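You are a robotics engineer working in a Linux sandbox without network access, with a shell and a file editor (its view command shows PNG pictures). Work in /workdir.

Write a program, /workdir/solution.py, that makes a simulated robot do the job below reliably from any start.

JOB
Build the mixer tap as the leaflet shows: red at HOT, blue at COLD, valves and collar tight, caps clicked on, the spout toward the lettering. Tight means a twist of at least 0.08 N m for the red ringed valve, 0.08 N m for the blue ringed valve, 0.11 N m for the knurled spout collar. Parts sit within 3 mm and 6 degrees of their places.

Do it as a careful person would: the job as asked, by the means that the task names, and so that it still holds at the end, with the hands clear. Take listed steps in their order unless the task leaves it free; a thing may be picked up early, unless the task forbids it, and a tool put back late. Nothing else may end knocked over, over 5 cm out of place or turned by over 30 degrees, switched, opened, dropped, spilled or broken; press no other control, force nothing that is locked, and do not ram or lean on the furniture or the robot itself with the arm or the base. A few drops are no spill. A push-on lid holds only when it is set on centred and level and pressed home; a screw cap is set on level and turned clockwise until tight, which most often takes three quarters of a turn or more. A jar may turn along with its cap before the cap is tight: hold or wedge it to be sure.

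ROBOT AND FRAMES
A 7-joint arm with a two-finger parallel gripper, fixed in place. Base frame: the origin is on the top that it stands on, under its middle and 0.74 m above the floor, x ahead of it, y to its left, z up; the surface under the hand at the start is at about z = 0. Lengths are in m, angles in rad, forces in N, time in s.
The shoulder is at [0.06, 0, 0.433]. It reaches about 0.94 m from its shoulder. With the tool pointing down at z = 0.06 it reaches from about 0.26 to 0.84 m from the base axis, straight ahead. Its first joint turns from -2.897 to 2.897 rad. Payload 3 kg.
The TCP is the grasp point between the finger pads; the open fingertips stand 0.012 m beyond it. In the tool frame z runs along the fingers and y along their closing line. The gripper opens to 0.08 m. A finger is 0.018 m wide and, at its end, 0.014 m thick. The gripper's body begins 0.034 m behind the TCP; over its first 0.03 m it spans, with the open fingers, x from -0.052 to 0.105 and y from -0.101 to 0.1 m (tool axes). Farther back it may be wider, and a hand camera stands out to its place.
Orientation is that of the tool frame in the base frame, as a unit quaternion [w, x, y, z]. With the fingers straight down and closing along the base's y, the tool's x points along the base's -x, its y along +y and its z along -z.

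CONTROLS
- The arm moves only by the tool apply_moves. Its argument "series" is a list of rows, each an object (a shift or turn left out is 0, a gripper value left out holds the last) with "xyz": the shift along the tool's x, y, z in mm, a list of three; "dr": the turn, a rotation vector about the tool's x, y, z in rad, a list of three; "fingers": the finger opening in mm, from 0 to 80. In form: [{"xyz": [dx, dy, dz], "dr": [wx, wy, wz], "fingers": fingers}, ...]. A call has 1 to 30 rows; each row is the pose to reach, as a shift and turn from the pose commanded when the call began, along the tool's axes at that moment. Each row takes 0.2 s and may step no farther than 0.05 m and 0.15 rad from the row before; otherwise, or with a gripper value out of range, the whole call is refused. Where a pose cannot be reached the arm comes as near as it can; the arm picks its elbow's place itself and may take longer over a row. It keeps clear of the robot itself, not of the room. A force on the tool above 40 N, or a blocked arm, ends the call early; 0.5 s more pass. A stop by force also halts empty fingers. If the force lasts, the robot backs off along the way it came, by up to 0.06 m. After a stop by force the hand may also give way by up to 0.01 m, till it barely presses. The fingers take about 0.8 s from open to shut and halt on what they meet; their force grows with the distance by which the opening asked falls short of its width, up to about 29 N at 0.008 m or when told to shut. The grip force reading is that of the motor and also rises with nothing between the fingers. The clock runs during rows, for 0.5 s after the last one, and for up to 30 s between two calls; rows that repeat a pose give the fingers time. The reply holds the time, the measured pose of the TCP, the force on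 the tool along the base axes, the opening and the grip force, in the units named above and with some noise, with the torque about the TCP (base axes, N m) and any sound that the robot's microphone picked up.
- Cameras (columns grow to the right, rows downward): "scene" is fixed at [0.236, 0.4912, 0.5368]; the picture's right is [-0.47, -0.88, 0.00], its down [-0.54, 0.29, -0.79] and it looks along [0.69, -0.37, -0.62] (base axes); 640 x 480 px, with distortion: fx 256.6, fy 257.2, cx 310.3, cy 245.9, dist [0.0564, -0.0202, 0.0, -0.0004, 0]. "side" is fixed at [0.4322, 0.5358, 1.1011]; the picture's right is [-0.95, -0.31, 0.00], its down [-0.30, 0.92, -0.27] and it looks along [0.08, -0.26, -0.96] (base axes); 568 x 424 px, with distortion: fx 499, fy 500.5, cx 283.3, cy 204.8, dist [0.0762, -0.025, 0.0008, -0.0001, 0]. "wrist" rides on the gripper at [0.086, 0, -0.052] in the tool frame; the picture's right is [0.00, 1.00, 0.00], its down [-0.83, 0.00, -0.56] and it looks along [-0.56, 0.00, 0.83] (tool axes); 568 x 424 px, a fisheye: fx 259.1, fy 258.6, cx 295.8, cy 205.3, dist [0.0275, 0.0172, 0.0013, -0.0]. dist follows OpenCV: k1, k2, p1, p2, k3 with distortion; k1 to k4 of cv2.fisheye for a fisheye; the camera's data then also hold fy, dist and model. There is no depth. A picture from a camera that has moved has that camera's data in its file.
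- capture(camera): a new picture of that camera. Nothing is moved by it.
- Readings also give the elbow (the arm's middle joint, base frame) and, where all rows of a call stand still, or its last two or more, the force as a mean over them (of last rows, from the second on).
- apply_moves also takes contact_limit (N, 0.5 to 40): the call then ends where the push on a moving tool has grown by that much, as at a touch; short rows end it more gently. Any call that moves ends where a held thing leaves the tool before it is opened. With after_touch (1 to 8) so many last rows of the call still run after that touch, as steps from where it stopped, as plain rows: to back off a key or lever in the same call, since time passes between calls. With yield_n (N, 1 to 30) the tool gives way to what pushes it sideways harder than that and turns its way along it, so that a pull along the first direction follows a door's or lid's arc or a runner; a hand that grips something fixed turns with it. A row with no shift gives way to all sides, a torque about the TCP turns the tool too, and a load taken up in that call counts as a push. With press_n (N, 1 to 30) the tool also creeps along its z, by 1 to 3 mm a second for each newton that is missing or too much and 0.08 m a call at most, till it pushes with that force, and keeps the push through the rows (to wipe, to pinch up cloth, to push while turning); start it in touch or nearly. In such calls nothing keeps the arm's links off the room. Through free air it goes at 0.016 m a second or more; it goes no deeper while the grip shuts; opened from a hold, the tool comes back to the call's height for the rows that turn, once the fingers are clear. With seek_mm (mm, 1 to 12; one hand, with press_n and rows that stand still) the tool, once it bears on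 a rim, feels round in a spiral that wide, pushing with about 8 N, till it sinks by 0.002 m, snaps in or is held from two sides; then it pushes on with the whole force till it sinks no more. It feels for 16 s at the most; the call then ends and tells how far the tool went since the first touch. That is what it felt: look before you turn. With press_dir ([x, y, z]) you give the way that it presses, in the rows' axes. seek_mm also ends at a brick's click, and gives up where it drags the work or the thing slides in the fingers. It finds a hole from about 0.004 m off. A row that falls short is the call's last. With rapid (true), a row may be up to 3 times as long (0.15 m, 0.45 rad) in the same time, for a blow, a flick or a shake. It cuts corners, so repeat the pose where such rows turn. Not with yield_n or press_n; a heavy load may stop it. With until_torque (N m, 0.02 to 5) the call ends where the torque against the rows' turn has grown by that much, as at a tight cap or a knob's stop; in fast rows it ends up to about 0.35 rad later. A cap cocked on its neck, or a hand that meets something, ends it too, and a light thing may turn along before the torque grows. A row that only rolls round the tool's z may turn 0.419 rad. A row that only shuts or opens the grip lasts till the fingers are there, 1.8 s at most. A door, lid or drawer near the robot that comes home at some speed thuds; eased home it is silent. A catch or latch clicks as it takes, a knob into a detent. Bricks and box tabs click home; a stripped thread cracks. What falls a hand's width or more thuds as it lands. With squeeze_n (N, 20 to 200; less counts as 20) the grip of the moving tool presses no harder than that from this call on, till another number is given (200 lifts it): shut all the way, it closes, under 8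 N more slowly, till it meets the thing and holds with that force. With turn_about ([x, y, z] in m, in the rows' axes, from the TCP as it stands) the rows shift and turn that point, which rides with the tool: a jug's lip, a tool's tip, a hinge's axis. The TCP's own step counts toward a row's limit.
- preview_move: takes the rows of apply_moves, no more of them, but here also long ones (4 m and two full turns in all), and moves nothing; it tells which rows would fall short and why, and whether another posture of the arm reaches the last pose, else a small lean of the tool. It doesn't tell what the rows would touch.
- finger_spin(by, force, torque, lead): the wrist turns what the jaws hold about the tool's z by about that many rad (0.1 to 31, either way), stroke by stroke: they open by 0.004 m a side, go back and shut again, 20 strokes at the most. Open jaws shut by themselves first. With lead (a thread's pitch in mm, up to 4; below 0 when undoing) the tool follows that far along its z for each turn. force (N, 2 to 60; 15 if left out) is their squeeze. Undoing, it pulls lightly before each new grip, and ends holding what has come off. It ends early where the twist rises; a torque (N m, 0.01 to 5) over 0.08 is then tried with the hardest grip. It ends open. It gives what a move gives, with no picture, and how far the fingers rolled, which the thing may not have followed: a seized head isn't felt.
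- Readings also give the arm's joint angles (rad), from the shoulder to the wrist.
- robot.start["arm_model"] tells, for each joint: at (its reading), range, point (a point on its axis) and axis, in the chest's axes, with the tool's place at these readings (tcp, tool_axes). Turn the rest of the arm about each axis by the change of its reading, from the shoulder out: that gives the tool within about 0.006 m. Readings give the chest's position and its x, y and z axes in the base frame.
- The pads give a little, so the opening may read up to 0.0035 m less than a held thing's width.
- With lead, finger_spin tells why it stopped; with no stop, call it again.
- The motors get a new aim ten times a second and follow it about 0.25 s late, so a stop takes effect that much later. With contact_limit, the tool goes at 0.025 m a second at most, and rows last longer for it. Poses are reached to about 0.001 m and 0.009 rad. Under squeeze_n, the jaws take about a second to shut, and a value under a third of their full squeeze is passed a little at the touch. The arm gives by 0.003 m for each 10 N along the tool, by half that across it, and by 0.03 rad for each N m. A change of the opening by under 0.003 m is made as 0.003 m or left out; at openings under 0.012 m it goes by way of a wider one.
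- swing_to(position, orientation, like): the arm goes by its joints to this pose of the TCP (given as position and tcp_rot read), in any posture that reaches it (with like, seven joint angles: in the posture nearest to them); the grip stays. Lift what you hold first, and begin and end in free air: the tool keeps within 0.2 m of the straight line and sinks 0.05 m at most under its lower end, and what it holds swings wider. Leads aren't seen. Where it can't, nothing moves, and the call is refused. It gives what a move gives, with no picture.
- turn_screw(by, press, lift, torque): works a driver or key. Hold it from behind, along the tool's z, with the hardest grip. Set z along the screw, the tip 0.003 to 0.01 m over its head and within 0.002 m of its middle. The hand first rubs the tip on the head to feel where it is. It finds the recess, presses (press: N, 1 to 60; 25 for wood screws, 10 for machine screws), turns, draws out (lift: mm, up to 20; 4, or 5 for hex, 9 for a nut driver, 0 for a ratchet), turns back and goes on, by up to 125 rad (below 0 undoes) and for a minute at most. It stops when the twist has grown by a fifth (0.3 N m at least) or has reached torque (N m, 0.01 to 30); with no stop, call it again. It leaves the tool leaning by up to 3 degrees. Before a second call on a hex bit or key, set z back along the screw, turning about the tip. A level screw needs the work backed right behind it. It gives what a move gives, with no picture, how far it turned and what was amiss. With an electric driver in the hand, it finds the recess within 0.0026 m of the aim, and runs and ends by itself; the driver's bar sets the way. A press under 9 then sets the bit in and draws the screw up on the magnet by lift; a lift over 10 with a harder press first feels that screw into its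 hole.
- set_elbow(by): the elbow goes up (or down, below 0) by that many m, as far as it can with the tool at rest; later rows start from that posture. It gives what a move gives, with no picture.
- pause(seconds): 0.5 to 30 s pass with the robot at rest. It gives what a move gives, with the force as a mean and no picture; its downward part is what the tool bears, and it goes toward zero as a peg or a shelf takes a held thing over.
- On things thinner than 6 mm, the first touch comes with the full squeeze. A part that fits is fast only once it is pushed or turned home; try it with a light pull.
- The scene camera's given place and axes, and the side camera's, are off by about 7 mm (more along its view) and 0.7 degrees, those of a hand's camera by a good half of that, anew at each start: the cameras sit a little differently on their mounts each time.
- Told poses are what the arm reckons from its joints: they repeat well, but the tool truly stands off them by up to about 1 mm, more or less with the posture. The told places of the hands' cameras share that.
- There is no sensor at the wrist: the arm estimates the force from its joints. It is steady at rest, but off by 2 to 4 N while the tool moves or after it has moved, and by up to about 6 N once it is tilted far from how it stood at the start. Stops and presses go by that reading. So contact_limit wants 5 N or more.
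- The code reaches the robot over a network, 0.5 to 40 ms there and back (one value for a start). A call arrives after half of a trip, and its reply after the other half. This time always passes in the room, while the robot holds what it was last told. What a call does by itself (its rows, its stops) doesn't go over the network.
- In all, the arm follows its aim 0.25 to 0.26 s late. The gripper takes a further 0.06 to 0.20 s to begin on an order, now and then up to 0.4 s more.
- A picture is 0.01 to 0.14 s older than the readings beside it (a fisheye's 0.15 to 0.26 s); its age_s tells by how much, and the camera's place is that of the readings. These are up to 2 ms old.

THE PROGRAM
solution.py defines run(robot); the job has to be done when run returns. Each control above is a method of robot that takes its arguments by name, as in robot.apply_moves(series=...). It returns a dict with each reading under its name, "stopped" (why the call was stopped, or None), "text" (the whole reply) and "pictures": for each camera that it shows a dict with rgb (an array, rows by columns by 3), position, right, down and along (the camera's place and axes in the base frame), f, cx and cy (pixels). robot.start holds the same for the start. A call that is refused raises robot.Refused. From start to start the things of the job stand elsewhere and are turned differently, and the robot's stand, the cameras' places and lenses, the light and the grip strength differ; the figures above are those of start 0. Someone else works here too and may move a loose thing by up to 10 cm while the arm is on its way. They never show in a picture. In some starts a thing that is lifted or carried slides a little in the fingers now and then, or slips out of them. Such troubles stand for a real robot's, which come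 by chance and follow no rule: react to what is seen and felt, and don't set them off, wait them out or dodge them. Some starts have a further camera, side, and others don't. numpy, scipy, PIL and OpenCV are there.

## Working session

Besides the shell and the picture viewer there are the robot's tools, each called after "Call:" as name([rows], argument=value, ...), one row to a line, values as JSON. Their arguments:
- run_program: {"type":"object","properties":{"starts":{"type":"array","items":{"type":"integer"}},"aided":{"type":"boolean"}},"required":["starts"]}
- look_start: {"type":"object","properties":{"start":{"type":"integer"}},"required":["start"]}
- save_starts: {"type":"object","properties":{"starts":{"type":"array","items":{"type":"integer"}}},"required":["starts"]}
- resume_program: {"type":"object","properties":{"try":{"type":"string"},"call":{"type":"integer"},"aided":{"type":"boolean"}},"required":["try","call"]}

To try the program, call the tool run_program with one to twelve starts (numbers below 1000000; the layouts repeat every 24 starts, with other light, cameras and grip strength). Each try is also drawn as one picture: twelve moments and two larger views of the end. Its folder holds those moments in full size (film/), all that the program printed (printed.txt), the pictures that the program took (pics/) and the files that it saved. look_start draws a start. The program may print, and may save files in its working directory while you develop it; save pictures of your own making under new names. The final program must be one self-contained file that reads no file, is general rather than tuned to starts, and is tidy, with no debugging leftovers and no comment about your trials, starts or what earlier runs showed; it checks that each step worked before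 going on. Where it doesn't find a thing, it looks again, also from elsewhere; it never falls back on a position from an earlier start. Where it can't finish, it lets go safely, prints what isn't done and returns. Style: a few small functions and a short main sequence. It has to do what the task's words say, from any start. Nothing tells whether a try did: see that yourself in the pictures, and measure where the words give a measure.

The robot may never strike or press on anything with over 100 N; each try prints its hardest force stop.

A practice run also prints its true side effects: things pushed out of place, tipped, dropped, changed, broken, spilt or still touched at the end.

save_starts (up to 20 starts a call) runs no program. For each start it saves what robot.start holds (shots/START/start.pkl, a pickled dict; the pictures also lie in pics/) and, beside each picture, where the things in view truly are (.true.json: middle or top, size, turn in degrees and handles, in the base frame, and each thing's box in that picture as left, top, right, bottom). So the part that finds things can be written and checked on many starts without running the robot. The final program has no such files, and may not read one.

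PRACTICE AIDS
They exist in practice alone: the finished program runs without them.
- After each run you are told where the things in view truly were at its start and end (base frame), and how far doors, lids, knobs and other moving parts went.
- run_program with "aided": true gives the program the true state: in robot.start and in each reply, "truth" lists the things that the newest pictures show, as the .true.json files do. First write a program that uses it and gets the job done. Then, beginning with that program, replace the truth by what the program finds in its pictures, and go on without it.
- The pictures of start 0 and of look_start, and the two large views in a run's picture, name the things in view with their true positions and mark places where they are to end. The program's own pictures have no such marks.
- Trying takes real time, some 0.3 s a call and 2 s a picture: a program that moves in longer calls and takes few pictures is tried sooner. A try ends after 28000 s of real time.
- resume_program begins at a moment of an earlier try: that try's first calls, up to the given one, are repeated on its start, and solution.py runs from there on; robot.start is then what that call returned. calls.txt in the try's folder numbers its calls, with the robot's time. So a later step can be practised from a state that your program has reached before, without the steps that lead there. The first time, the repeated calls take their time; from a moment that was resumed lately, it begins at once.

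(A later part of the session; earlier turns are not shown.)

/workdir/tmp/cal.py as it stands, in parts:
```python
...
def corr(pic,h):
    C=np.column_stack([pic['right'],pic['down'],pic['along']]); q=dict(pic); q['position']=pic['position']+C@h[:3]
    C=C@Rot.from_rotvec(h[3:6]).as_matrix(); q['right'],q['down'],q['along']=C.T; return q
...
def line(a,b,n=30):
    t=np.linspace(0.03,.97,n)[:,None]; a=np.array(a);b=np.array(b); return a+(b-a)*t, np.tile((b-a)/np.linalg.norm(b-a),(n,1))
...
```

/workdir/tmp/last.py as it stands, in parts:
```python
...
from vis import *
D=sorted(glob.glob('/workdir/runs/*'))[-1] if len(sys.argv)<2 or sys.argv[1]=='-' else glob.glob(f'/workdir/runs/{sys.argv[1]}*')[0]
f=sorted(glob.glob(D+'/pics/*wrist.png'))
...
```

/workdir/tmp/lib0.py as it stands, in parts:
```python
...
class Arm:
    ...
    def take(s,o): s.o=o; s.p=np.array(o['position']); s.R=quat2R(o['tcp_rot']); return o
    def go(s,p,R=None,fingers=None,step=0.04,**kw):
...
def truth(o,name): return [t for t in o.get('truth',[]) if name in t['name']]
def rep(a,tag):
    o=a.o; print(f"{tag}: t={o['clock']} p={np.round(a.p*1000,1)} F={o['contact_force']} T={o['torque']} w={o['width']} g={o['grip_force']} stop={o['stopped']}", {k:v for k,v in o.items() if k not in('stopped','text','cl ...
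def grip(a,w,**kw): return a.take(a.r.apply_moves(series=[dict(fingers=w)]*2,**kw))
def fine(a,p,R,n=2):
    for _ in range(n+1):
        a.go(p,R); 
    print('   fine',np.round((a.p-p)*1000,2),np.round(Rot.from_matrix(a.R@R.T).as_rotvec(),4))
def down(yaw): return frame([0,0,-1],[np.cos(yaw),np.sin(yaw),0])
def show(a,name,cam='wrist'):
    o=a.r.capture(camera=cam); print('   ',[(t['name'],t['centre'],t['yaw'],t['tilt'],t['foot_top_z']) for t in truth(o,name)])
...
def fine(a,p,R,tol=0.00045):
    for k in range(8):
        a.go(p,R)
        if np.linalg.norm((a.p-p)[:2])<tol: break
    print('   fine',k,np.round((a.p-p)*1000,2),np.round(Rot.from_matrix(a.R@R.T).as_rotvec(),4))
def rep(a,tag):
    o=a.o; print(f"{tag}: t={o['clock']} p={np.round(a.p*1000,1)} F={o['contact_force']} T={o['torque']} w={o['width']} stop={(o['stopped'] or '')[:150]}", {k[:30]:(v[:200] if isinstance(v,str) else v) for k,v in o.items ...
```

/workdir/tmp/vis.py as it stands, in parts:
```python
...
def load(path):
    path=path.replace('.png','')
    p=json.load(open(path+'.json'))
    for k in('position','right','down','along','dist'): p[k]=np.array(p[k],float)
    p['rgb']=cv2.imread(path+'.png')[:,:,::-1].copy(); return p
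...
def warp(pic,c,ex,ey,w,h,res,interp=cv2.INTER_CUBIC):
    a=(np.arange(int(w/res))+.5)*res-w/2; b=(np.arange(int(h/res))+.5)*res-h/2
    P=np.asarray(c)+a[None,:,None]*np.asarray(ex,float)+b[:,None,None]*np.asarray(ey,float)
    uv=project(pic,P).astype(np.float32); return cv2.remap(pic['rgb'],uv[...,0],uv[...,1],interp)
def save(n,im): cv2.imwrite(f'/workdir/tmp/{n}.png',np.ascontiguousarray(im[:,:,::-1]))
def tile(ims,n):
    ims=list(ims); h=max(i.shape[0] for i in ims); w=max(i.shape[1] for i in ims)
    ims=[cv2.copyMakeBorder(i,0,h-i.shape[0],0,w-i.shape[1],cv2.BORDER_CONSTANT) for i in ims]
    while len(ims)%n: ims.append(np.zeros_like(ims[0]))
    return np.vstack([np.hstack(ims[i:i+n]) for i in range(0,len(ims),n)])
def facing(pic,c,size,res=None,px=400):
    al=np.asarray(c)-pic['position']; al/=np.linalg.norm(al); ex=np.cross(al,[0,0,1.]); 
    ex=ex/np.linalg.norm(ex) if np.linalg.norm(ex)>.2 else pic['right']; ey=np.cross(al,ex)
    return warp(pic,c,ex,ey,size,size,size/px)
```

```bash
cd /workdir; head -12 $(ls -d runs/* | tail -1)/printed.txt
```

```text
   fine 1 [-0.3 -0.3  0.1] [-0.008 -0.002  0.008]
grip: t=6.3 p=[629.6 254.7  52.6] F=[0.1, 0.1, 1.2] T=[-0.06, -0.13, 0.03] w=0.0201 stop= {'mean force': [0.21, 0.08, 1.23]}
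   fine 0 [ 0.   0.1 -0.9] [ 0.002 -0.004  0.002]
    [('blue ringed valve', [0.691, 0.12, 0.113], 0.0, 1, [0.079, 0.148])]
touch: t=11.7 p=[689.2 119.8  96.1] F=[0.2, 0.1, 2.7] T=[-0.18, -0.06, 0.1] w=0.0201 stop=stopped in row 13: the force on the tool changed by as much as was asked; the commanded pose now lies on the row's line, as far along as the tool got {}
    [('blue ringed valve', [0.69, 0.12, 0.094], 0.0, 0, [0.06, 0.129])]
press: t=13.3 p=[689.2 119.8  96.1] F=[-1.7, 0.0, 6.8] T=[-0.19, -0.03, 0.1] w=0.0201 stop= {'mean force': [-2.42, -0.53, 6.91]}
    [('blue ringed valve', [0.69, 0.12, 0.094], 0.0, 0, [0.06, 0.129])]
open: t=14.9 p=[689.2 119.8  96. ] F=[0.9, 0.5, 2.1] T=[-0.13, -0.07, 0.09] w=0.0401 stop= {'mean force': [0.83, 0.58, 2.05]}
    [('blue ringed valve', [0.69, 0.12, 0.094], 0.0, 0, [0.06, 0.129])]
spin: t=64.1 p=[689.8 119.7  91.1] F=[0.2, 0.6, 1.0] T=[0.05, -0.07, 0.08] w=0.0324 stop= {'mean force': [0.15, 0.68, 0.9], 'fingers rolled': 12.008, 'strokes': 6}
    [('blue ringed valve', [0.69, 0.12, 0.091], 32.0, 0, [0.056, 0.125])]
```

```bash
cd /workdir
cat runs/008_start10/calls.txt | tail -9; cat > tmp/a.py <<'E'
from cal import *
K,x=pickle.load(open('cal.pkl','rb')); h=x[len(K)+3:len(K)+9].copy(); h[:3]+=0.006*np.array([0,-0.5618,0.8272]); print(h*1000)
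f=sorted(glob.glob('/workdir/runs/004_start10/pics/*wrist.png'))[1:]
P=[corr(load(x),h) for x in f]
def ruled(im,w,h,res,step):
    im=im.copy()
    for v in np.arange(-np.floor(w/2/step)*step,w/2,step):
        u=int((v+w/2)/res); cv2.line(im,(u,0),(u,10),(255,255,0),1); cv2.putText(im,f'{v*1000:.0f}',(u-10,22),0,.35,(255,255,0),1)
    for v in np.arange(-np.floor(h/2/step)*step,h/2,step):
        u=int((v+h/2)/res); cv2.line(im,(0,u),(10,u),(255,255,0),1); cv2.putText(im,f'{v*1000:.0f}',(12,u+4),0,.35,(255,255,0),1)
    return im
a=np.radians(-63); ex=np.array([np.cos(a),np.sin(a),0]); ey=np.array([ex[1],-ex[0],0])
ims=[ruled(warp(P[7],[.359,.125,z],ex,ey,.07,.07,.00015),.07,.07,.00015,.005) for z in (.018,.009)]
ims+=[ruled(facing(P[i],c,.07,px=466),.07,.07,.00015,.005) for i,c in [(8,[.359,.125,.009]),(12,[.833,.002,.012]),(5,[.857,.2,.0135]),(14,[.29,.213,.007]),(10,[.503,-.015,.02]),(6,[.6,.12,.068])]]
save('a',tile(ims,4))
E
cd tmp; python3 a.py
```

```text
14 14.9 s capture
15 64.1 s finger_spin
16 64.1 s capture
17 99.1 s finger_spin
18 99.1 s capture
19 110.9 s finger_spin
20 110.9 s capture
21 122.8 s finger_spin
22 122.9 s capture
[-1.68546995  3.99133271 -3.50596135 -0.36051118  0.80470754 -0.28735543]
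```

View /workdir/tmp/a.png

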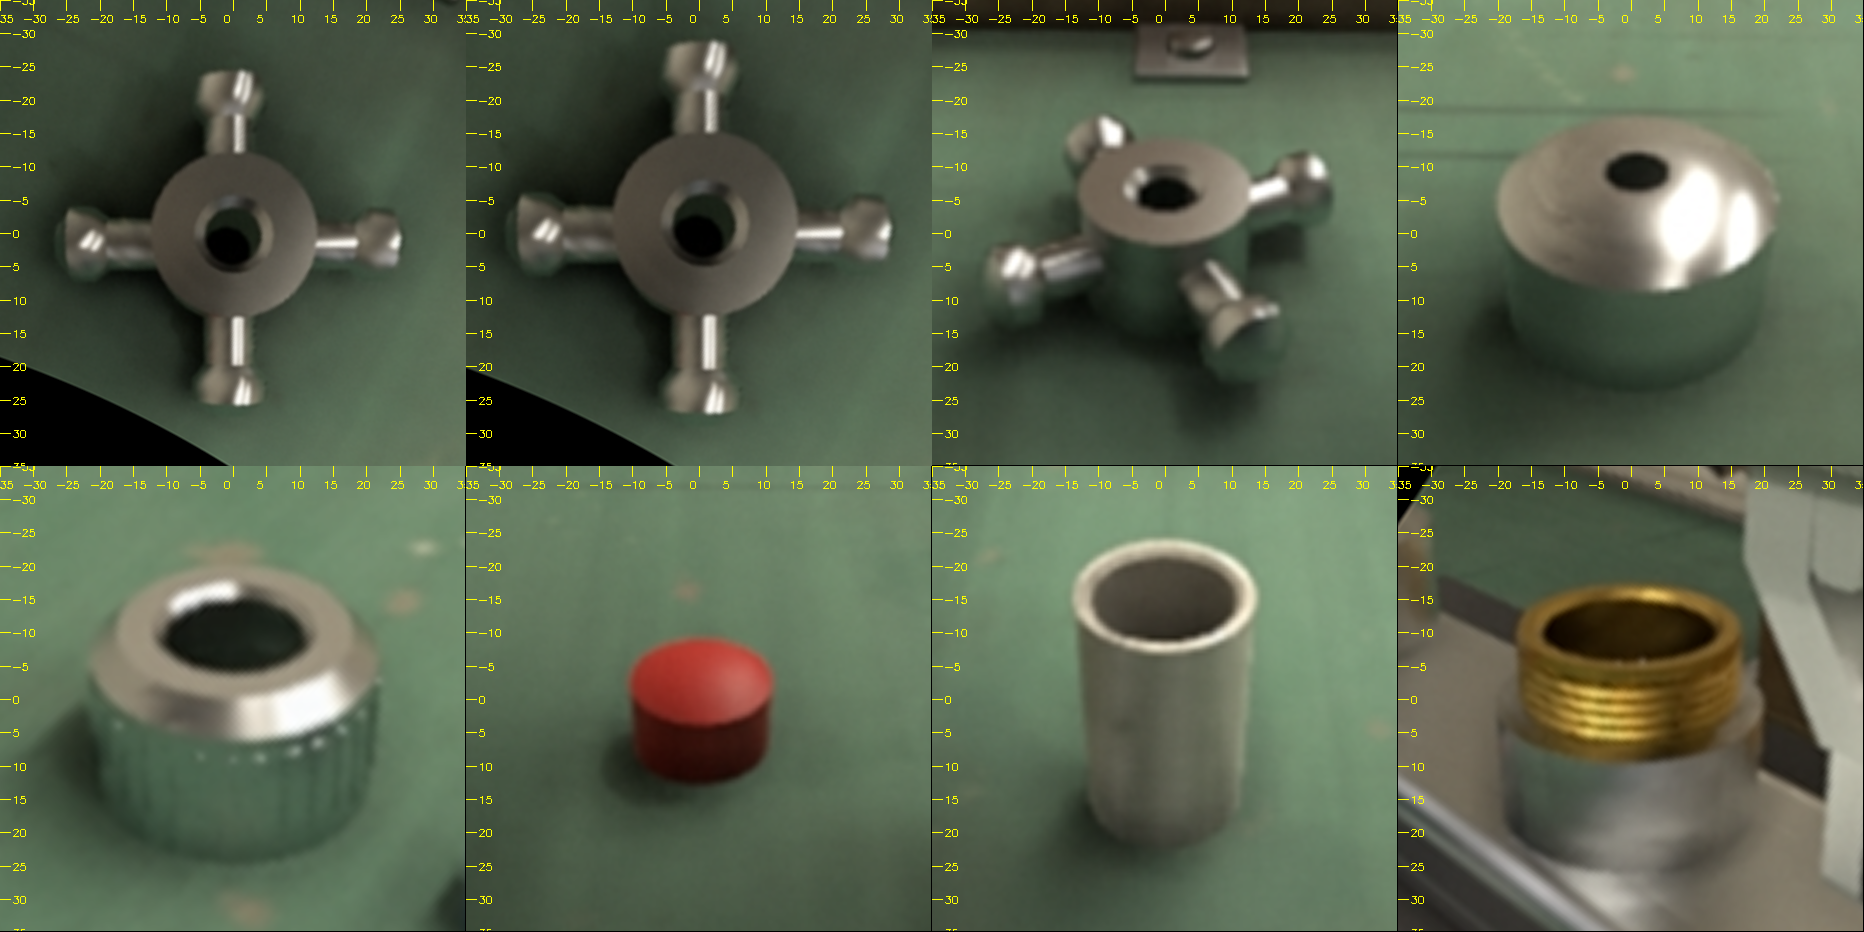

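```bash
cd /workdir
cat tmp/lib0.py > solution.py; cat >> solution.py <<'E'
def run(robot):
    a=Arm(robot); R=down(np.pi)
    def over(xy,R,z=0.2,**k):
        a.go([a.p[0],a.p[1],max(z,a.p[2])]); a.go([xy[0],xy[1],max(z,a.p[2])],R,**k)
    def job(name,xy,zg,Rg,to,Rt,z0,z1,press,w=60):
        print('==',name)
        over(xy,Rg,fingers=w); a.go([*xy,0.07],Rg); fine(a,[*xy,zg],Rg); grip(a,0); rep(a,'grip'); show(a,name)
        over(to,Rt); fine(a,[*to,z0+zg],Rt); show(a,name)
        a.go([*to,z1+zg],Rt,step=0.002,contact_limit=6); rep(a,'touch'); show(a,name)
        for p in press:
            a.take(robot.apply_moves(series=[{}]*8,press_n=p)); rep(a,f'press{p}')
        show(a,name)
        grip(a,1000*a.o['width']+12); a.go(a.p+[0,0,.04]); show(a,name)
    P=[0.69,0.12]
    job('shroud',[0.833,0.002],0.0165,R,P,R,0.128,0.068,[10])
    job('handle',[0.646,-0.019],0.0145,down(np.radians(-143-45)),P,down(np.radians(-135)),0.128,0.09,[10,20,30],w=50)
    job('red handle cap',[0.29,0.213],0.0135,R,P,R,0.13,0.10,[10,20,30],w=40)
    job('bush',[0.503,-0.015],0.04,R,[0.6,0.12],R,0.084,0.03,[10,20],w=45)
E
```

```text
(no output)
```

Call:
resume_program(try="008_start10", call=17, aided=true)

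```text
start 10: the program ran to its end; ended at 209 s after 94 calls; force stops 0; side effects: none; picture: runs/009_start10/film.png
truly, at the start (base frame, m): valve shroud middle [0.241, 0.072, 0.012], turned 129.0 degrees; cross handle middle [0.359, 0.125, 0.009], turned -63.0 degrees; valve shroud middle [0.833, 0.002, 0.012], turned 47.0 degrees; cross handle middle [0.646, -0.019, 0.009], turned -143.0 degrees; spout bush middle [0.503, -0.015, 0.02], turned 148.0 degrees; swan neck spout middle [0.816, 0.255, 0.106], turned 90.0 degrees; red ringed valve middle [0.615, 0.307, 0.011], turned 55.0 degrees; red handle cap middle [0.29, 0.213, 0.007], turned 149.0 degrees; blue ringed valve middle [0.63, 0.255, 0.051], turned 0.0 degrees; blue handle cap middle [0.851, 0.147, 0.007], turned -161.0 degrees; knurled spout collar middle [0.857, 0.2, 0.014], turned -7.0 degrees; leaflet middle [0.47, 0.45, 0.133], turned -1.0 degrees
truly, at the end (base frame, m): valve shroud middle [0.241, 0.072, 0.012], turned 129.0 degrees; cross handle middle [0.359, 0.125, 0.009], turned -63.0 degrees; valve shroud middle [0.691, 0.12, 0.086], turned 46.0 degrees; cross handle middle [0.69, 0.12, 0.107], turned -90.0 degrees; spout bush middle [0.6, 0.12, 0.07], turned 148.0 degrees; swan neck spout middle [0.816, 0.255, 0.106], turned 90.0 degrees; red ringed valve middle [0.615, 0.307, 0.011], turned 55.0 degrees; red handle cap middle [0.69, 0.12, 0.123], turned 149.0 degrees; blue ringed valve middle [0.69, 0.12, 0.089], turned 3.0 degrees; blue handle cap middle [0.851, 0.147, 0.007], turned -161.0 degrees; knurled spout collar middle [0.857, 0.2, 0.014], turned -7.0 degrees; leaflet middle [0.47, 0.45, 0.133], turned -1.0 degrees
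0.12, 0.107], -90.0, 0, [0.098, 0.116]), ('red handle cap', [0.29, 0.213, 0.007], 149.0, 0, [0.0, 0.014]), ('blue handle cap', [0.851, 0.147, 0.007], -161.0, 0, [0.0, 0.014])]
== red handle cap
   fine 0 [0.1 0.3 0. ] [-0.002  0.002  0.002]
grip: t=164.8 p=[290.  213.2  13.6] F=[1.3, -0.5, 2.2] T=[0.11, -0.04, 0.31] w=0.0201 stop= {'mean force': [1.29, -0.43, 2.18]}
    [('red handle cap', [0.29, 0.213, 0.007], 149.0, 0, [0.0, 0.014])]
   fine 5 [-0.4  0.2  0.7] [ 0.002  0.002 -0.004]
    [('red handle cap', [0.689, 0.121, 0.137], 148.0, 0, [0.13, 0.144])]
touch: t=176.5 p=[690.3 120.1 129.9] F=[-0.2, 0.9, 2.4] T=[-0.21, -0.24, 0.22] w=0.0201 stop=stopped in row 10: the force on the tool changed by as much as was asked; the commanded pose now lies on the row's line, as far along as the tool got {}
    [('red handle cap', [0.69, 0.12, 0.123], 148.0, 0, [0.116, 0.13])]
press10: t=178.7 p=[690.6 120.1 129.9] F=[-4.2, 0.1, 10.6] T=[-0.23, -0.17, 0.23] w=0.0201 stop= {'mean force': [-3.48, 0.25, 9.44]}
press20: t=180.8 p=[690.7 120.1 129.9] F=[-7.8, -2.4, 20.7] T=[-0.21, -0.06, 0.23] w=0.0201 stop= {'mean force': [-7.3, -2.08, 19.43]}
press30: t=182.9 p=[691.4 120.2 129.3] F=[-11.1, -2.0, 30.2] T=[-0.17, -0.18, 0.26] w=0.0201 stop= {'mean force': [-11.4, -2.6, 28.79]}
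    [('red handle cap', [0.69, 0.12, 0.123], 149.0, 0, [0.116, 0.13])]
    [('red handle cap', [0.69, 0.12, 0.123], 149.0, 0, [0.116, 0.13])]
== bush
   fine 3 [ 0.4 -0.1 -0.3] [-0.004  0.     0.002]
grip: t=194.2 p=[503.2 -15.   39.8] F=[0.8, 1.2, 0.7] T=[-0.14, 0.0, 0.1] w=0.024 stop= {'mean force': [0.89, 1.12, 0.68]}
    [('spout bush', [0.503, -0.015, 0.02], 148.0, 0, [0.0, 0.04])]
   fine 0 [-0.1  0.   0.2] [-0.002 -0.006  0.   ]
    [('spout bush', [0.6, 0.12, 0.104], 148.0, 0, [0.084, 0.125])]
touch: t=202.6 p=[600.4 120.   92.6] F=[0.6, 0.1, 1.9] T=[0.01, -0.14, 0.13] w=0.024 stop=stopped in row 19: the force on the tool changed by as much as was asked; the commanded pose now lies on the row's line, as far along as the tool got {}
    [('spout bush', [0.601, 0.12, 0.073], 148.0, 0, [0.053, 0.093])]
press10: t=204.8 p=[600.5 120.   92.5] F=[-2.5, -0.3, 9.0] T=[0.05, -0.03, 0.21] w=0.024 stop= {'mean force': [-2.6, -0.44, 9.38]}
press20: t=206.9 p=[600.5 120.   92.5] F=[-6.4, -1.4, 18.6] T=[0.03, 0.11, 0.18] w=0.024 stop= {'mean force': [-6.64, -1.34, 19.07]}
    [('spout bush', [0.601, 0.12, 0.073], 148.0, 0, [0.053, 0.093])]
    [('spout bush', [0.6, 0.12, 0.07], 148.0, 0, [0.05, 0.09])]
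```

```bash
cd /workdir; head -32 $(ls -d runs/* | tail -1)/printed.txt | cut -c1-330
```

```text
== shroud
   fine 0 [-0.4  0.1 -0.1] [-0.006  0.002  0.   ]
grip: t=106.5 p=[832.6   2.   16.3] F=[0.0, 0.3, 0.7] T=[-0.12, -0.12, 0.21] w=0.0384 stop= {'mean force': [-0.13, 0.39, 0.73]}
    [('valve shroud', [0.241, 0.072, 0.012], 129.0, 0, [0.0, 0.024]), ('valve shroud', [0.833, 0.003, 0.012], 46.0, 0, [0.0, 0.024])]
   fine 5 [ 0.4 -0.1  0.1] [ 0.006 -0.     0.   ]
    [('valve shroud', [0.241, 0.072, 0.012], 129.0, 0, [0.0, 0.024]), ('valve shroud', [0.69, 0.12, 0.141], 46.0, 1, [0.128, 0.153])]
touch: t=121.1 p=[690.9 119.5  90.1] F=[-0.2, 0.1, 1.9] T=[-0.06, -0.11, 0.12] w=0.0384 stop=stopped in row 30: the force on the tool changed by as much as was asked; the commanded pose now lies on the row's line, as far along as the tool got {}
    [('valve shroud', [0.241, 0.072, 0.012], 129.0, 0, [0.0, 0.024]), ('valve shroud', [0.691, 0.12, 0.086], 46.0, 0, [0.074, 0.098])]
press10: t=123.3 p=[691.  119.6  90.1] F=[-3.9, -0.5, 8.5] T=[-0.03, -0.08, 0.15] w=0.0384 stop= {'mean force': [-3.93, -0.63, 8.8]}
    [('valve shroud', [0.241, 0.072, 0.012], 129.0, 0, [0.0, 0.024]), ('valve shroud', [0.691, 0.12, 0.086], 46.0, 0, [0.074, 0.098])]
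    [('valve shroud', [0.241, 0.072, 0.012], 129.0, 0, [0.0, 0.024]), ('valve shroud', [0.691, 0.12, 0.086], 46.0, 0, [0.074, 0.098])]
== handle
   fine 5 [0.3 0.  0. ] [-0.004   0.0003 -0.0026]
grip: t=137.2 p=[645.4 -18.8  14.4] F=[0.4, 0.0, 0.8] T=[-0.09, -0.14, 0.18] w=0.0281 stop= {'mean force': [0.64, 0.32, 0.53]}
    [('cross handle', [0.359, 0.125, 0.009], -63.0, 0, [0.0, 0.018]), ('cross handle', [0.645, -0.019, 0.009], -143.0, 0, [0.0, 0.018]), ('red handle cap', [0.29, 0.213, 0.007], 149.0, 0, [0.0, 0.014]), ('blue handle cap', [0.851, 0.147, 0.007], -161.0, 0, [0.0, 0.014])]
   fine 3 [-0.2  0.  -0.1] [-0.0026  0.0011  0.0031]
    [('cross handle', [0.359, 0.125, 0.009], -63.0, 0, [0.0, 0.018]), ('cross handle', [0.69, 0.12, 0.137], -90.0, 0, [0.128, 0.146]), ('red handle cap', [0.29, 0.213, 0.007], 149.0, 0, [0.0, 0.014]), ('blue handle cap', [0.851, 0.147, 0.007], -161.0, 0, [0.0, 0.014])]
touch: t=147.9 p=[690.1 120.2 112.4] F=[-0.1, 1.3, 3.1] T=[-0.02, -0.11, 0.2] w=0.0279 stop=stopped in row 18: the force on the tool changed by as much as was asked; the commanded pose now lies on the row's line, as far along as the tool got {}
    [('cross handle', [0.359, 0.125, 0.009], -63.0, 0, [0.0, 0.018]), ('cross handle', [0.69, 0.12, 0.107], -90.0, 0, [0.098, 0.116]), ('red handle cap', [0.29, 0.213, 0.007], 149.0, 0, [0.0, 0.014]), ('blue handle cap', [0.851, 0.147, 0.007], -161.0, 0, [0.0, 0.014])]
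press10: t=150.1 p=[690.5 120.2 112.4] F=[-2.1, 0.5, 9.0] T=[-0.05, -0.03, 0.21] w=0.0279 stop= {'mean force': [-2.08, 0.6, 8.48]}
press20: t=152.2 p=[690.6 120.3 112.3] F=[-6.8, 0.7, 19.2] T=[-0.02, -0.02, 0.18] w=0.0279 stop= {'mean force': [-6.35, 0.75, 18.56]}
press30: t=154.3 p=[690.5 120.3 112.3] F=[-13.3, -0.6, 30.5] T=[0.03, -0.02, 0.19] w=0.0278 stop= {'mean force': [-12.42, -0.54, 28.72]}
    [('cross handle', [0.359, 0.125, 0.009], -63.0, 0, [0.0, 0.018]), ('cross handle', [0.69, 0.12, 0.107], -90.0, 0, [0.098, 0.116]), ('red handle cap', [0.29, 0.213, 0.007], 149.0, 0, [0.0, 0.014]), ('blue handle cap', [0.851, 0.147, 0.007], -161.0, 0, [0.0, 0.014])]
    [('cross handle', [0.359, 0.125, 0.009], -63.0, 0, [0.0, 0.018]), ('cross handle', [0.69, 0.12, 0.107], -90.0, 0, [0.098, 0.116]), ('red handle cap', [0.29, 0.213, 0.007], 149.0, 0, [0.0, 0.014]), ('blue handle cap', [0.851, 0.147, 0.007], -161.0, 0, [0.0, 0.014])]
== red handle cap
   fine 0 [0.1 0.3 0. ] [-0.002  0.002  0.002]
grip: t=164.8 p=[290.  213.2  13.6] F=[1.3, -0.5, 2.2] T=[0.11, -0.04, 0.31] w=0.0201 stop= {'mean force': [1.29, -0.43, 2.18]}
    [('red handle cap', [0.29, 0.213, 0.007], 149.0, 0, [0.0, 0.014])]
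   fine 5 [-0.4  0.2  0.7] [ 0.002  0.002 -0.004]
    [('red handle cap', [0.689, 0.121, 0.137], 148.0, 0, [0.13, 0.144])]
touch: t=176.5 p=[690.3 120.1 129.9] F=[-0.2, 0.9, 2.4] T=[-0.21, -0.24, 0.22] w=0.0201 stop=stopped in row 10: the force on the tool changed by as much as was asked; the commanded pose now lies on the row's line, as far along as the tool got {}
    [('red handle cap', [0.69, 0.12, 0.123], 148.0, 0, [0.116, 0.13])]
```

```bash
cd /workdir
cat runs/009_start10/calls.txt | awk '{printf "%s:%s:%s ", $1,$2,substr($4,1,3)}'; echo; grep -n -i -E "click|sound|heard" runs/009_start10/printed.txt | head
```

```text
1:1.8:app 2:3.3:app 3:4.2:app 4:4.9:app 5:6.3:app 6:7.2:app 7:8.7:app 8:8.7:cap 9:11.7:app 10:11.8:cap 11:13.3:app 12:13.3:cap 13:14.9:app 14:14.9:cap 15:64.1:fin 16:64.1:cap 17:99.1:fin 18:100.2:app 19:102.3:app 20:103.8:app 21:105.2:app 22:106.5:app 23:106.5:cap 24:108.2:app 25:109.8:app 26:110.7:app 27:111.4:app 28:112.1:app 29:112.9:app 30:113.6:app 31:114.3:app 32:114.3:cap 33:121.1:app 34:121.1:cap 35:123.3:app 36:123.3:cap 37:125.3:app 38:126.2:app 39:126.2:cap 40:127.1:app 41:129.2:app 42:131.3:app 43:132.2:app 44:133.0:app 45:133.7:app 46:134.4:app 47:135.2:app 48:135.9:app 49:137.2:app 50:137.2:cap 51:138.8:app 52:140.7:app 53:141.6:app 54:142.3:app 55:143.1:app 56:143.8:app 57:143.8:cap 58:147.9:app 59:147.9:cap 60:150.1:app 61:152.2:app 62:154.3:app 63:154.3:cap 64:156.4:app 65:157.3:app 66:157.4:cap 67:158.3:app 68:161.0:app 69:162.5:app 70:163.4:app 71:164.8:app 72:164.8:cap 73:166.5:app 74:169.4:app 75:170.3:app 76:171.0:app 77:171.8:app 78:172.5:app 79:173.2:app 80:173.9:app 81:174.0:cap 82:176.5:app 83:176.6:cap 84:178.7:app 85:180.8:app 86:182.9:app 87:183.0:cap 88:184.6:app 89:185.5:app 90:185.5:cap 91:186.5:app 92:188.2:app 93:189.5:app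 94:190.4:app 95:191.3:app 96:192.0:app 97:192.9:app 98:194.2:app 99:194.2:cap 100:195.8:app 101:197.3:app 102:198.4:app 103:198.4:cap 104:202.6:app 105:202.6:cap 106:204.8:app 107:206.9:app 108:206.9:cap 109:208.5:app 110:209.3:app 111:209.3:cap 
```

```bash
cd /workdir; cat >> tmp/lib0.py <<'E'
def show(a,name,cam='wrist'):
    o=a.r.capture(camera=cam); L=sorted(truth(o,name),key=lambda t:np.linalg.norm(t['centre']-a.p))[:1]; print('   ',[(t['centre'],t['yaw'],t['tilt'],t['foot_top_z']) for t in L])
def over(a,xy,R,z=0.2,**k):
    a.go([a.p[0],a.p[1],max(z,a.p[2])]); a.go([xy[0],xy[1],max(z,a.p[2])],R,**k)
def job(a,name,xy,zg,Rg,to,Rt,z0,z1,press,w=60,zs=0.2,rel=True):
    print('==',name); robot=a.r
    over(a,xy,Rg,zs,fingers=w); a.go([*xy,zg+0.05],Rg); fine(a,[*xy,zg],Rg); grip(a,0); rep(a,'grip'); show(a,name)
    over(a,to,Rt,zs); fine(a,[*to,z0+zg],Rt); show(a,name)
    a.go([*to,z1+zg],Rt,step=0.002,contact_limit=6); rep(a,'touch'); show(a,name)
    for p in press:
        a.take(robot.apply_moves(series=[{}]*8,press_n=p)); rep(a,f'press{p}')
    show(a,name)
    if rel: grip(a,1000*a.o['width']+12); a.go(a.p+[0,0,.04]); show(a,name)
E
cat tmp/lib0.py > solution.py; cat >> solution.py <<'E'
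def run(robot):
    a=Arm(robot); R=down(np.pi)@Rot.from_rotvec([0,-0.27,0]).as_matrix()
    P=[0.69,0.12]
    job(a,'blue handle cap',[0.851,0.147],0.0155,R,P,R,0.13,0.10,[10,20,30],w=40)
    R=down(np.pi/2)
    a.go(a.p+[0,0,.05]); a.go(a.p,down(np.pi)); over(a,P,down(np.pi),fingers=0)
    a.go([*P,0.135],step=.002,contact_limit=6); a.go([*P,0.135],step=.002,contact_limit=6); rep(a,'touch'); a.take(robot.apply_moves(series=[{}]*8,press_n=30)); rep(a,'press'); print(a.o['text']); a.go(a.p+[0,0,.02],fingers=50); show(a,'blue handle cap')
E
```

```text
(no output)
```

Call:
resume_program(try="009_start10", call=66, aided=true)

```text
start 10: the program ran to its end; ended at 200 s after 34 calls; force stops 2, the hardest at 40 N; side effects: none; picture: runs/010_start10/film.png
truly, at the start (base frame, m): valve shroud middle [0.241, 0.072, 0.012], turned 129.0 degrees; cross handle middle [0.359, 0.125, 0.009], turned -63.0 degrees; valve shroud middle [0.833, 0.002, 0.012], turned 47.0 degrees; cross handle middle [0.646, -0.019, 0.009], turned -143.0 degrees; spout bush middle [0.503, -0.015, 0.02], turned 148.0 degrees; swan neck spout middle [0.816, 0.255, 0.106], turned 90.0 degrees; red ringed valve middle [0.615, 0.307, 0.011], turned 55.0 degrees; red handle cap middle [0.29, 0.213, 0.007], turned 149.0 degrees; blue ringed valve middle [0.63, 0.255, 0.051], turned 0.0 degrees; blue handle cap middle [0.851, 0.147, 0.007], turned -161.0 degrees; knurled spout collar middle [0.857, 0.2, 0.014], turned -7.0 degrees; leaflet middle [0.47, 0.45, 0.133], turned -1.0 degrees
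truly, at the end (base frame, m): valve shroud middle [0.241, 0.072, 0.012], turned 129.0 degrees; cross handle middle [0.359, 0.125, 0.009], turned -63.0 degrees; valve shroud middle [0.691, 0.12, 0.086], turned 46.0 degrees; cross handle middle [0.69, 0.12, 0.107], turned -90.0 degrees; spout bush middle [0.503, -0.015, 0.02], turned 148.0 degrees; swan neck spout middle [0.816, 0.26, 0.106], turned 93.0 degrees; red ringed valve middle [0.615, 0.307, 0.011], turned 55.0 degrees; red handle cap middle [0.29, 0.213, 0.007], turned 149.0 degrees; blue handle cap middle [0.69, 0.12, 0.123], turned -161.0 degrees; knurled spout collar middle [0.86, 0.205, 0.014], turned -7.0 degrees; leaflet middle [0.47, 0.45, 0.133], turned -1.0 degrees
== blue handle cap
   fine 2 [-0.2 -0.1 -0.4] [ 0.0025  0.0032 -0.0037]
grip: t=165.6 p=[850.7 146.8  16.2] F=[0.6, -0.4, 1.3] T=[-0.08, -0.09, 0.14] w=0.0198 stop= {'mean force': [0.5, -0.49, 0.88], 'stops so far': '2, the hardest at 40 N'}
    [([0.851, 0.148, 0.007], -161.0, 0, [0.0, 0.014])]
   fine 3 [-0.2 -0.4 -0.5] [0.0059 0.0012 0.0008]
    [([0.69, 0.12, 0.136], -161.0, 0, [0.129, 0.143])]
touch: t=173.9 p=[689.8 120.3 133.7] F=[-1.4, 0.5, 2.2] T=[0.06, -0.32, 0.1] w=0.0198 stop=stopped in row 8: the force on the tool changed by as much as was asked; the commanded pose now lies on the row's line, as far along as the tool got {'stops so far': '2, the hardest at 40 N'}
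    [([0.69, 0.12, 0.125], -161.0, 1, [0.118, 0.131])]
press10: t=176.1 p=[690.3 120.1 133.4] F=[-4.7, 0.0, 9.8] T=[-0.01, -0.19, 0.09] w=0.0198 stop= {'mean force': [-4.44, 0.41, 8.28], 'stops so far': '2, the hardest at 40 N'}
press20: t=178.2 p=[689.9 119.9 132.5] F=[-14.9, -2.4, 18.0] T=[-0.17, -0.17, 0.08] w=0.0198 stop= {'mean force': [-13.42, -1.35, 16.48], 'heard': 'snap', 'stops so far': '2, the hardest at 40 N'}
press30: t=180.4 p=[690.2 119.9 132.3] F=[-19.8, -1.5, 24.3] T=[-0.1, -0.15, 0.09] w=0.0198 stop= {'mean force': [-19.85, -1.57, 24.69], 'stops so far': '2, the hardest at 40 N'}
    [([0.69, 0.12, 0.123], -162.0, 1, [0.116, 0.13])]
    [([0.69, 0.12, 0.123], -163.0, 0, [0.117, 0.13])]
touch: t=196.6 p=[690.7 119.6 142.5] F=[1.2, 0.9, 1.4] T=[-0.13, -0.07, 0.13] w=0.0 stop=stopped in row 3: the force on the tool changed by as much as was asked; the commanded pose now lies on the row's line, as far along as the tool got {'stops so far': '2, the hardest at 40 N'}
press: t=198.7 p=[691.  119.8 142.3] F=[-14.1, -1.4, 30.6] T=[-0.18, 0.2, 0.07] w=0.0 stop= {'mean force': [-12.23, -1.42, 26.65], 'stops so far': '2, the hardest at 40 N'}
clock: 198.7
position: [0.691, 0.1198, 0.1423]
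tcp_rot: [0.001, -0.002, 1.0, 0.003]
contact_force: [-14.1, -1.4, 30.6]
mean force: [-12.23, -1.42, 26.65]
torque: [-0.18, 0.2, 0.07]
width: 0.0
grip_force: 28.8
joint angles: [0.169, 0.71, 0.019, 1.829, -0.014, 0.6, 0.192]
elbow: [0.3251, 0.047, 0.619]
joints allow a turn about the tool's z of: [2.443, -4.363]
chest position: [-0.0003, 0.0001, 0.4331]
chest axes: [[1.0, 0.0, 0.0007], [0.0, 1.0, 0.0001], [-0.0007, -0.0001, 1.0]]
stops so far: 2, the hardest at 40 N
    [([0.69, 0.12, 0.123], -161.0, 0, [0.117, 0.13])]
```

```bash
cd /workdir; head -12 $(ls -d runs/* | tail -1)/printed.txt | cut -c1-330
```

```text
== blue handle cap
   fine 2 [-0.2 -0.1 -0.4] [ 0.0025  0.0032 -0.0037]
grip: t=165.6 p=[850.7 146.8  16.2] F=[0.6, -0.4, 1.3] T=[-0.08, -0.09, 0.14] w=0.0198 stop= {'mean force': [0.5, -0.49, 0.88], 'stops so far': '2, the hardest at 40 N'}
    [([0.851, 0.148, 0.007], -161.0, 0, [0.0, 0.014])]
   fine 3 [-0.2 -0.4 -0.5] [0.0059 0.0012 0.0008]
    [([0.69, 0.12, 0.136], -161.0, 0, [0.129, 0.143])]
touch: t=173.9 p=[689.8 120.3 133.7] F=[-1.4, 0.5, 2.2] T=[0.06, -0.32, 0.1] w=0.0198 stop=stopped in row 8: the force on the tool changed by as much as was asked; the commanded pose now lies on the row's line, as far along as the tool got {'stops so far': '2, the hardest at 40 N'}
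    [([0.69, 0.12, 0.125], -161.0, 1, [0.118, 0.131])]
press10: t=176.1 p=[690.3 120.1 133.4] F=[-4.7, 0.0, 9.8] T=[-0.01, -0.19, 0.09] w=0.0198 stop= {'mean force': [-4.44, 0.41, 8.28], 'stops so far': '2, the hardest at 40 N'}
press20: t=178.2 p=[689.9 119.9 132.5] F=[-14.9, -2.4, 18.0] T=[-0.17, -0.17, 0.08] w=0.0198 stop= {'mean force': [-13.42, -1.35, 16.48], 'heard': 'snap', 'stops so far': '2, the hardest at 40 N'}
press30: t=180.4 p=[690.2 119.9 132.3] F=[-19.8, -1.5, 24.3] T=[-0.1, -0.15, 0.09] w=0.0198 stop= {'mean force': [-19.85, -1.57, 24.69], 'stops so far': '2, the hardest at 40 N'}
    [([0.69, 0.12, 0.123], -162.0, 1, [0.116, 0.13])]
```

```bash
cd /workdir
cat tmp/lib0.py > solution.py; cat >> solution.py <<'E'
def run(robot):
    a=Arm(robot); R=down(np.pi); M=[0.32,0.40]
    job(a,'bush',[0.171,0.536],0.0445,R,M,R,0.084,0.04,[10],w=45,zs=0.26)
    job(a,'collar',[0.363,-0.048],0.027,R,M,R,0.095,0.05,[8],w=60,zs=0.28,rel=False)
    for k in range(3):
        a.take(robot.finger_spin(by=6,force=15,torque=0.16,lead=2)); rep(a,'spin'); show(a,'collar')
        if a.o['stopped']: break
    a.go(a.p+[0,0,.04],fingers=60); show(a,'collar')
    for y in (0.1,0.24):
        over(a,[0.36,y],down(np.pi),0.26); a.go([0.36,y,0.2],down(np.pi)); show(a,'swan')
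E
```

```text
(no output)
```

Call:
run_program(starts=[19], aided=true)

```text
start 19: the program ran to its end; ended at 145 s after 52 calls; force stops 0; side effects: none; picture: runs/011_start19/film.png
truly, at the start (base frame, m): valve shroud middle [0.43, 0.733, 0.012], turned -120.0 degrees; cross handle middle [0.241, 0.672, 0.009], turned -32.0 degrees; valve shroud middle [0.185, 0.388, 0.012], turned 127.0 degrees; cross handle middle [0.227, 0.078, 0.009], turned -3.0 degrees; spout bush middle [0.171, 0.536, 0.02], turned -33.0 degrees; swan neck spout middle [0.455, 0.184, 0.106], turned 0.0 degrees; red ringed valve middle [0.405, 0.4, 0.011], turned 3.0 degrees; red handle cap middle [0.397, 0.674, 0.007], turned -137.0 degrees; blue ringed valve middle [0.503, 0.31, 0.011], turned 162.0 degrees; blue handle cap middle [0.285, 0.156, 0.007], turned 8.0 degrees; knurled spout collar middle [0.363, -0.048, 0.014], turned 107.0 degrees
truly, at the end (base frame, m): valve shroud middle [0.43, 0.733, 0.012], turned -120.0 degrees; cross handle middle [0.241, 0.672, 0.009], turned -32.0 degrees; valve shroud middle [0.185, 0.388, 0.012], turned 127.0 degrees; cross handle middle [0.227, 0.078, 0.009], turned -3.0 degrees; spout bush middle [0.32, 0.4, 0.07], turned -48.0 degrees; swan neck spout middle [0.455, 0.184, 0.106], turned 0.0 degrees; red ringed valve middle [0.405, 0.4, 0.011], turned 3.0 degrees; red handle cap middle [0.397, 0.674, 0.007], turned -137.0 degrees; blue ringed valve middle [0.503, 0.31, 0.011], turned 162.0 degrees; blue handle cap middle [0.285, 0.156, 0.007], turned 8.0 degrees; knurled spout collar middle [0.32, 0.4, 0.082], turned 153.0 degrees
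== bush
   fine 3 [-0.2  0.1 -0.5] [0. 0. 0.]
grip: t=10.0 p=[170.8 536.1  44.2] F=[1.9, 0.9, -0.6] T=[-0.12, 0.08, 0.03] w=0.0238 stop= {'mean force': [1.86, 0.84, -0.6]}
    [([0.171, 0.536, 0.02], -33.0, 0, [0.0, 0.04])]
   fine 1 [0.  0.4 0.5] [0. 0. 0.]
    [([0.32, 0.4, 0.105], -48.0, 0, [0.085, 0.125])]
touch: t=20.0 p=[320.1 399.8  94.1] F=[4.9, 1.3, 1.2] T=[-0.17, 0.56, 0.23] w=0.0234 stop=stopped in row 20: the force on the tool changed by as much as was asked; the commanded pose now lies on the row's line, as far along as the tool got {}
    [([0.32, 0.4, 0.07], -48.0, 0, [0.05, 0.09])]
press10: t=22.2 p=[320.5 400.3  94.1] F=[3.2, -0.4, 7.9] T=[-0.14, 0.39, 0.23] w=0.0234 stop= {'mean force': [2.85, -0.9, 9.06]}
    [([0.32, 0.4, 0.07], -48.0, 0, [0.05, 0.09])]
    [([0.32, 0.4, 0.07], -48.0, 0, [0.05, 0.09])]
== collar
   fine 0 [ 0.  -0.2 -0.3] [0.    0.    0.002]
grip: t=33.1 p=[363.1 -47.7  26.8] F=[1.8, 2.0, 0.3] T=[-0.32, 0.17, 0.12] w=0.0403 stop= {'mean force': [1.66, 1.75, 0.57]}
    [([0.363, -0.048, 0.014], 106.0, 0, [0.0, 0.027])]
   fine 1 [-0.2  0.4  0. ] [0.004 0.004 0.008]
    [([0.32, 0.4, 0.109], 107.0, 0, [0.095, 0.123])]
touch: t=45.0 p=[320.1 400.  101.2] F=[1.8, 0.6, 1.7] T=[-0.07, 0.16, 0.24] w=0.0403 stop=stopped in row 13: the force on the tool changed by as much as was asked; the commanded pose now lies on the row's line, as far along as the tool got {}
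    [([0.32, 0.4, 0.088], 106.0, 0, [0.074, 0.101])]
press8: t=47.2 p=[320.1 400.  101.2] F=[0.6, -0.9, 7.0] T=[-0.11, 0.19, 0.25] w=0.0403 stop= {'mean force': [0.65, -1.06, 6.7]}
    [([0.32, 0.4, 0.088], 106.0, 0, [0.074, 0.101])]
spin: t=76.3 p=[320.9 400.8  99.4] F=[2.1, 0.8, -0.7] T=[-0.02, 0.01, 0.01] w=0.0614 stop= {'mean force': [1.54, 0.22, -0.96], 'fingers rolled': 6.004, 'strokes': 4}
    [([0.32, 0.4, 0.086], 121.0, 0, [0.072, 0.099])]
spin: t=106.4 p=[319.8 399.8  98.1] F=[0.9, 1.8, 0.4] T=[-0.17, -0.01, -0.01] w=0.0614 stop= {'mean force': [0.85, 1.87, 0.39], 'fingers rolled': 6.004, 'strokes': 4}
    [([0.32, 0.4, 0.084], 137.0, 0, [0.07, 0.097])]
spin: t=136.4 p=[320.9 399.7  95.7] F=[2.0, 1.3, 0.7] T=[-0.14, 0.14, 0.12] w=0.0614 stop= {'mean force': [1.78, 1.43, 0.5], 'fingers rolled': 6.004, 'strokes': 4}
    [([0.32, 0.4, 0.082], 153.0, 0, [0.068, 0.095])]
    [([0.32, 0.4, 0.082], 153.0, 0, [0.068, 0.095])]
    [([0.455, 0.184, 0.106], 0.0, 1, [0.004, 0.208])]
    [([0.455, 0.184, 0.106], 0.0, 1, [0.004, 0.208])]
```

```bash
cd /workdir; D=$(ls -d runs/* | tail -1); head -12 $D/printed.txt | cut -c1-250; tail -2 $D/calls.txt; cat > tmp/a.py <<'E'
from cal import *
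K,x=pickle.load(open('cal.pkl','rb')); h=x[len(K)+12:len(K)+18].copy(); h[:3]+=0.006*np.array([0,-0.5618,0.8272]); print(h*1000)
f=sorted(glob.glob(sorted(glob.glob('/workdir/runs/*'))[-1]+'/pics/*wrist.png'))[1:]
P=[corr(load(x),h) for x in f]
def ruled(im,w,h,res,step,c):
    im=im.copy()
    for v in np.arange(-np.floor(w/2/step)*step,w/2,step):
        u=int((v+w/2)/res); cv2.line(im,(u,0),(u,10),(255,255,0),1); cv2.putText(im,f'{(v+c[0])*1000:.0f}',(u-10,22),0,.35,(255,255,0),1)
    for v in np.arange(-np.floor(h/2/step)*step,h/2,step):
        u=int((v+h/2)/res); cv2.line(im,(0,u),(10,u),(255,255,0),1); cv2.putText(im,f'{(c[1]-v)*1000:.0f}',(12,u+4),0,.35,(255,255,0),1)
    return im
ims=[ruled(warp(p,[.455,.18,.12],[0,-1,0],[0,0,-1],.2,.22,.0003),.2,.22,.0003,.01,(.06,.12)) for p in P[-2:]]
ims.append(np.vstack([cv2.resize(P[i]['rgb'][::-1,::-1][50:290,150:400],None,fx=1.5,fy=1.5) for i in (7,-3)]))
save('a',tile(ims,3))
E
cd tmp; python3 a.py
```

```text
== bush
   fine 3 [-0.2  0.1 -0.5] [0. 0. 0.]
grip: t=10.0 p=[170.8 536.1  44.2] F=[1.9, 0.9, -0.6] T=[-0.12, 0.08, 0.03] w=0.0238 stop= {'mean force': [1.86, 0.84, -0.6]}
    [([0.171, 0.536, 0.02], -33.0, 0, [0.0, 0.04])]
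   fine 1 [0.  0.4 0.5] [0. 0. 0.]
    [([0.32, 0.4, 0.105], -48.0, 0, [0.085, 0.125])]
touch: t=20.0 p=[320.1 399.8  94.1] F=[4.9, 1.3, 1.2] T=[-0.17, 0.56, 0.23] w=0.0234 stop=stopped in row 20: the force on the tool changed by as much as was asked; the commanded pose now lies on the row's line, as far along as the tool got {}
    [([0.32, 0.4, 0.07], -48.0, 0, [0.05, 0.09])]
press10: t=22.2 p=[320.5 400.3  94.1] F=[3.2, -0.4, 7.9] T=[-0.14, 0.39, 0.23] w=0.0234 stop= {'mean force': [2.85, -0.9, 9.06]}
    [([0.32, 0.4, 0.07], -48.0, 0, [0.05, 0.09])]
    [([0.32, 0.4, 0.07], -48.0, 0, [0.05, 0.09])]
== collar
51 145.2 s apply_moves
52 145.2 s capture
[  2.19223494   4.79638764  -3.08207664   7.68069691   3.79997062
 -10.87400755]
```

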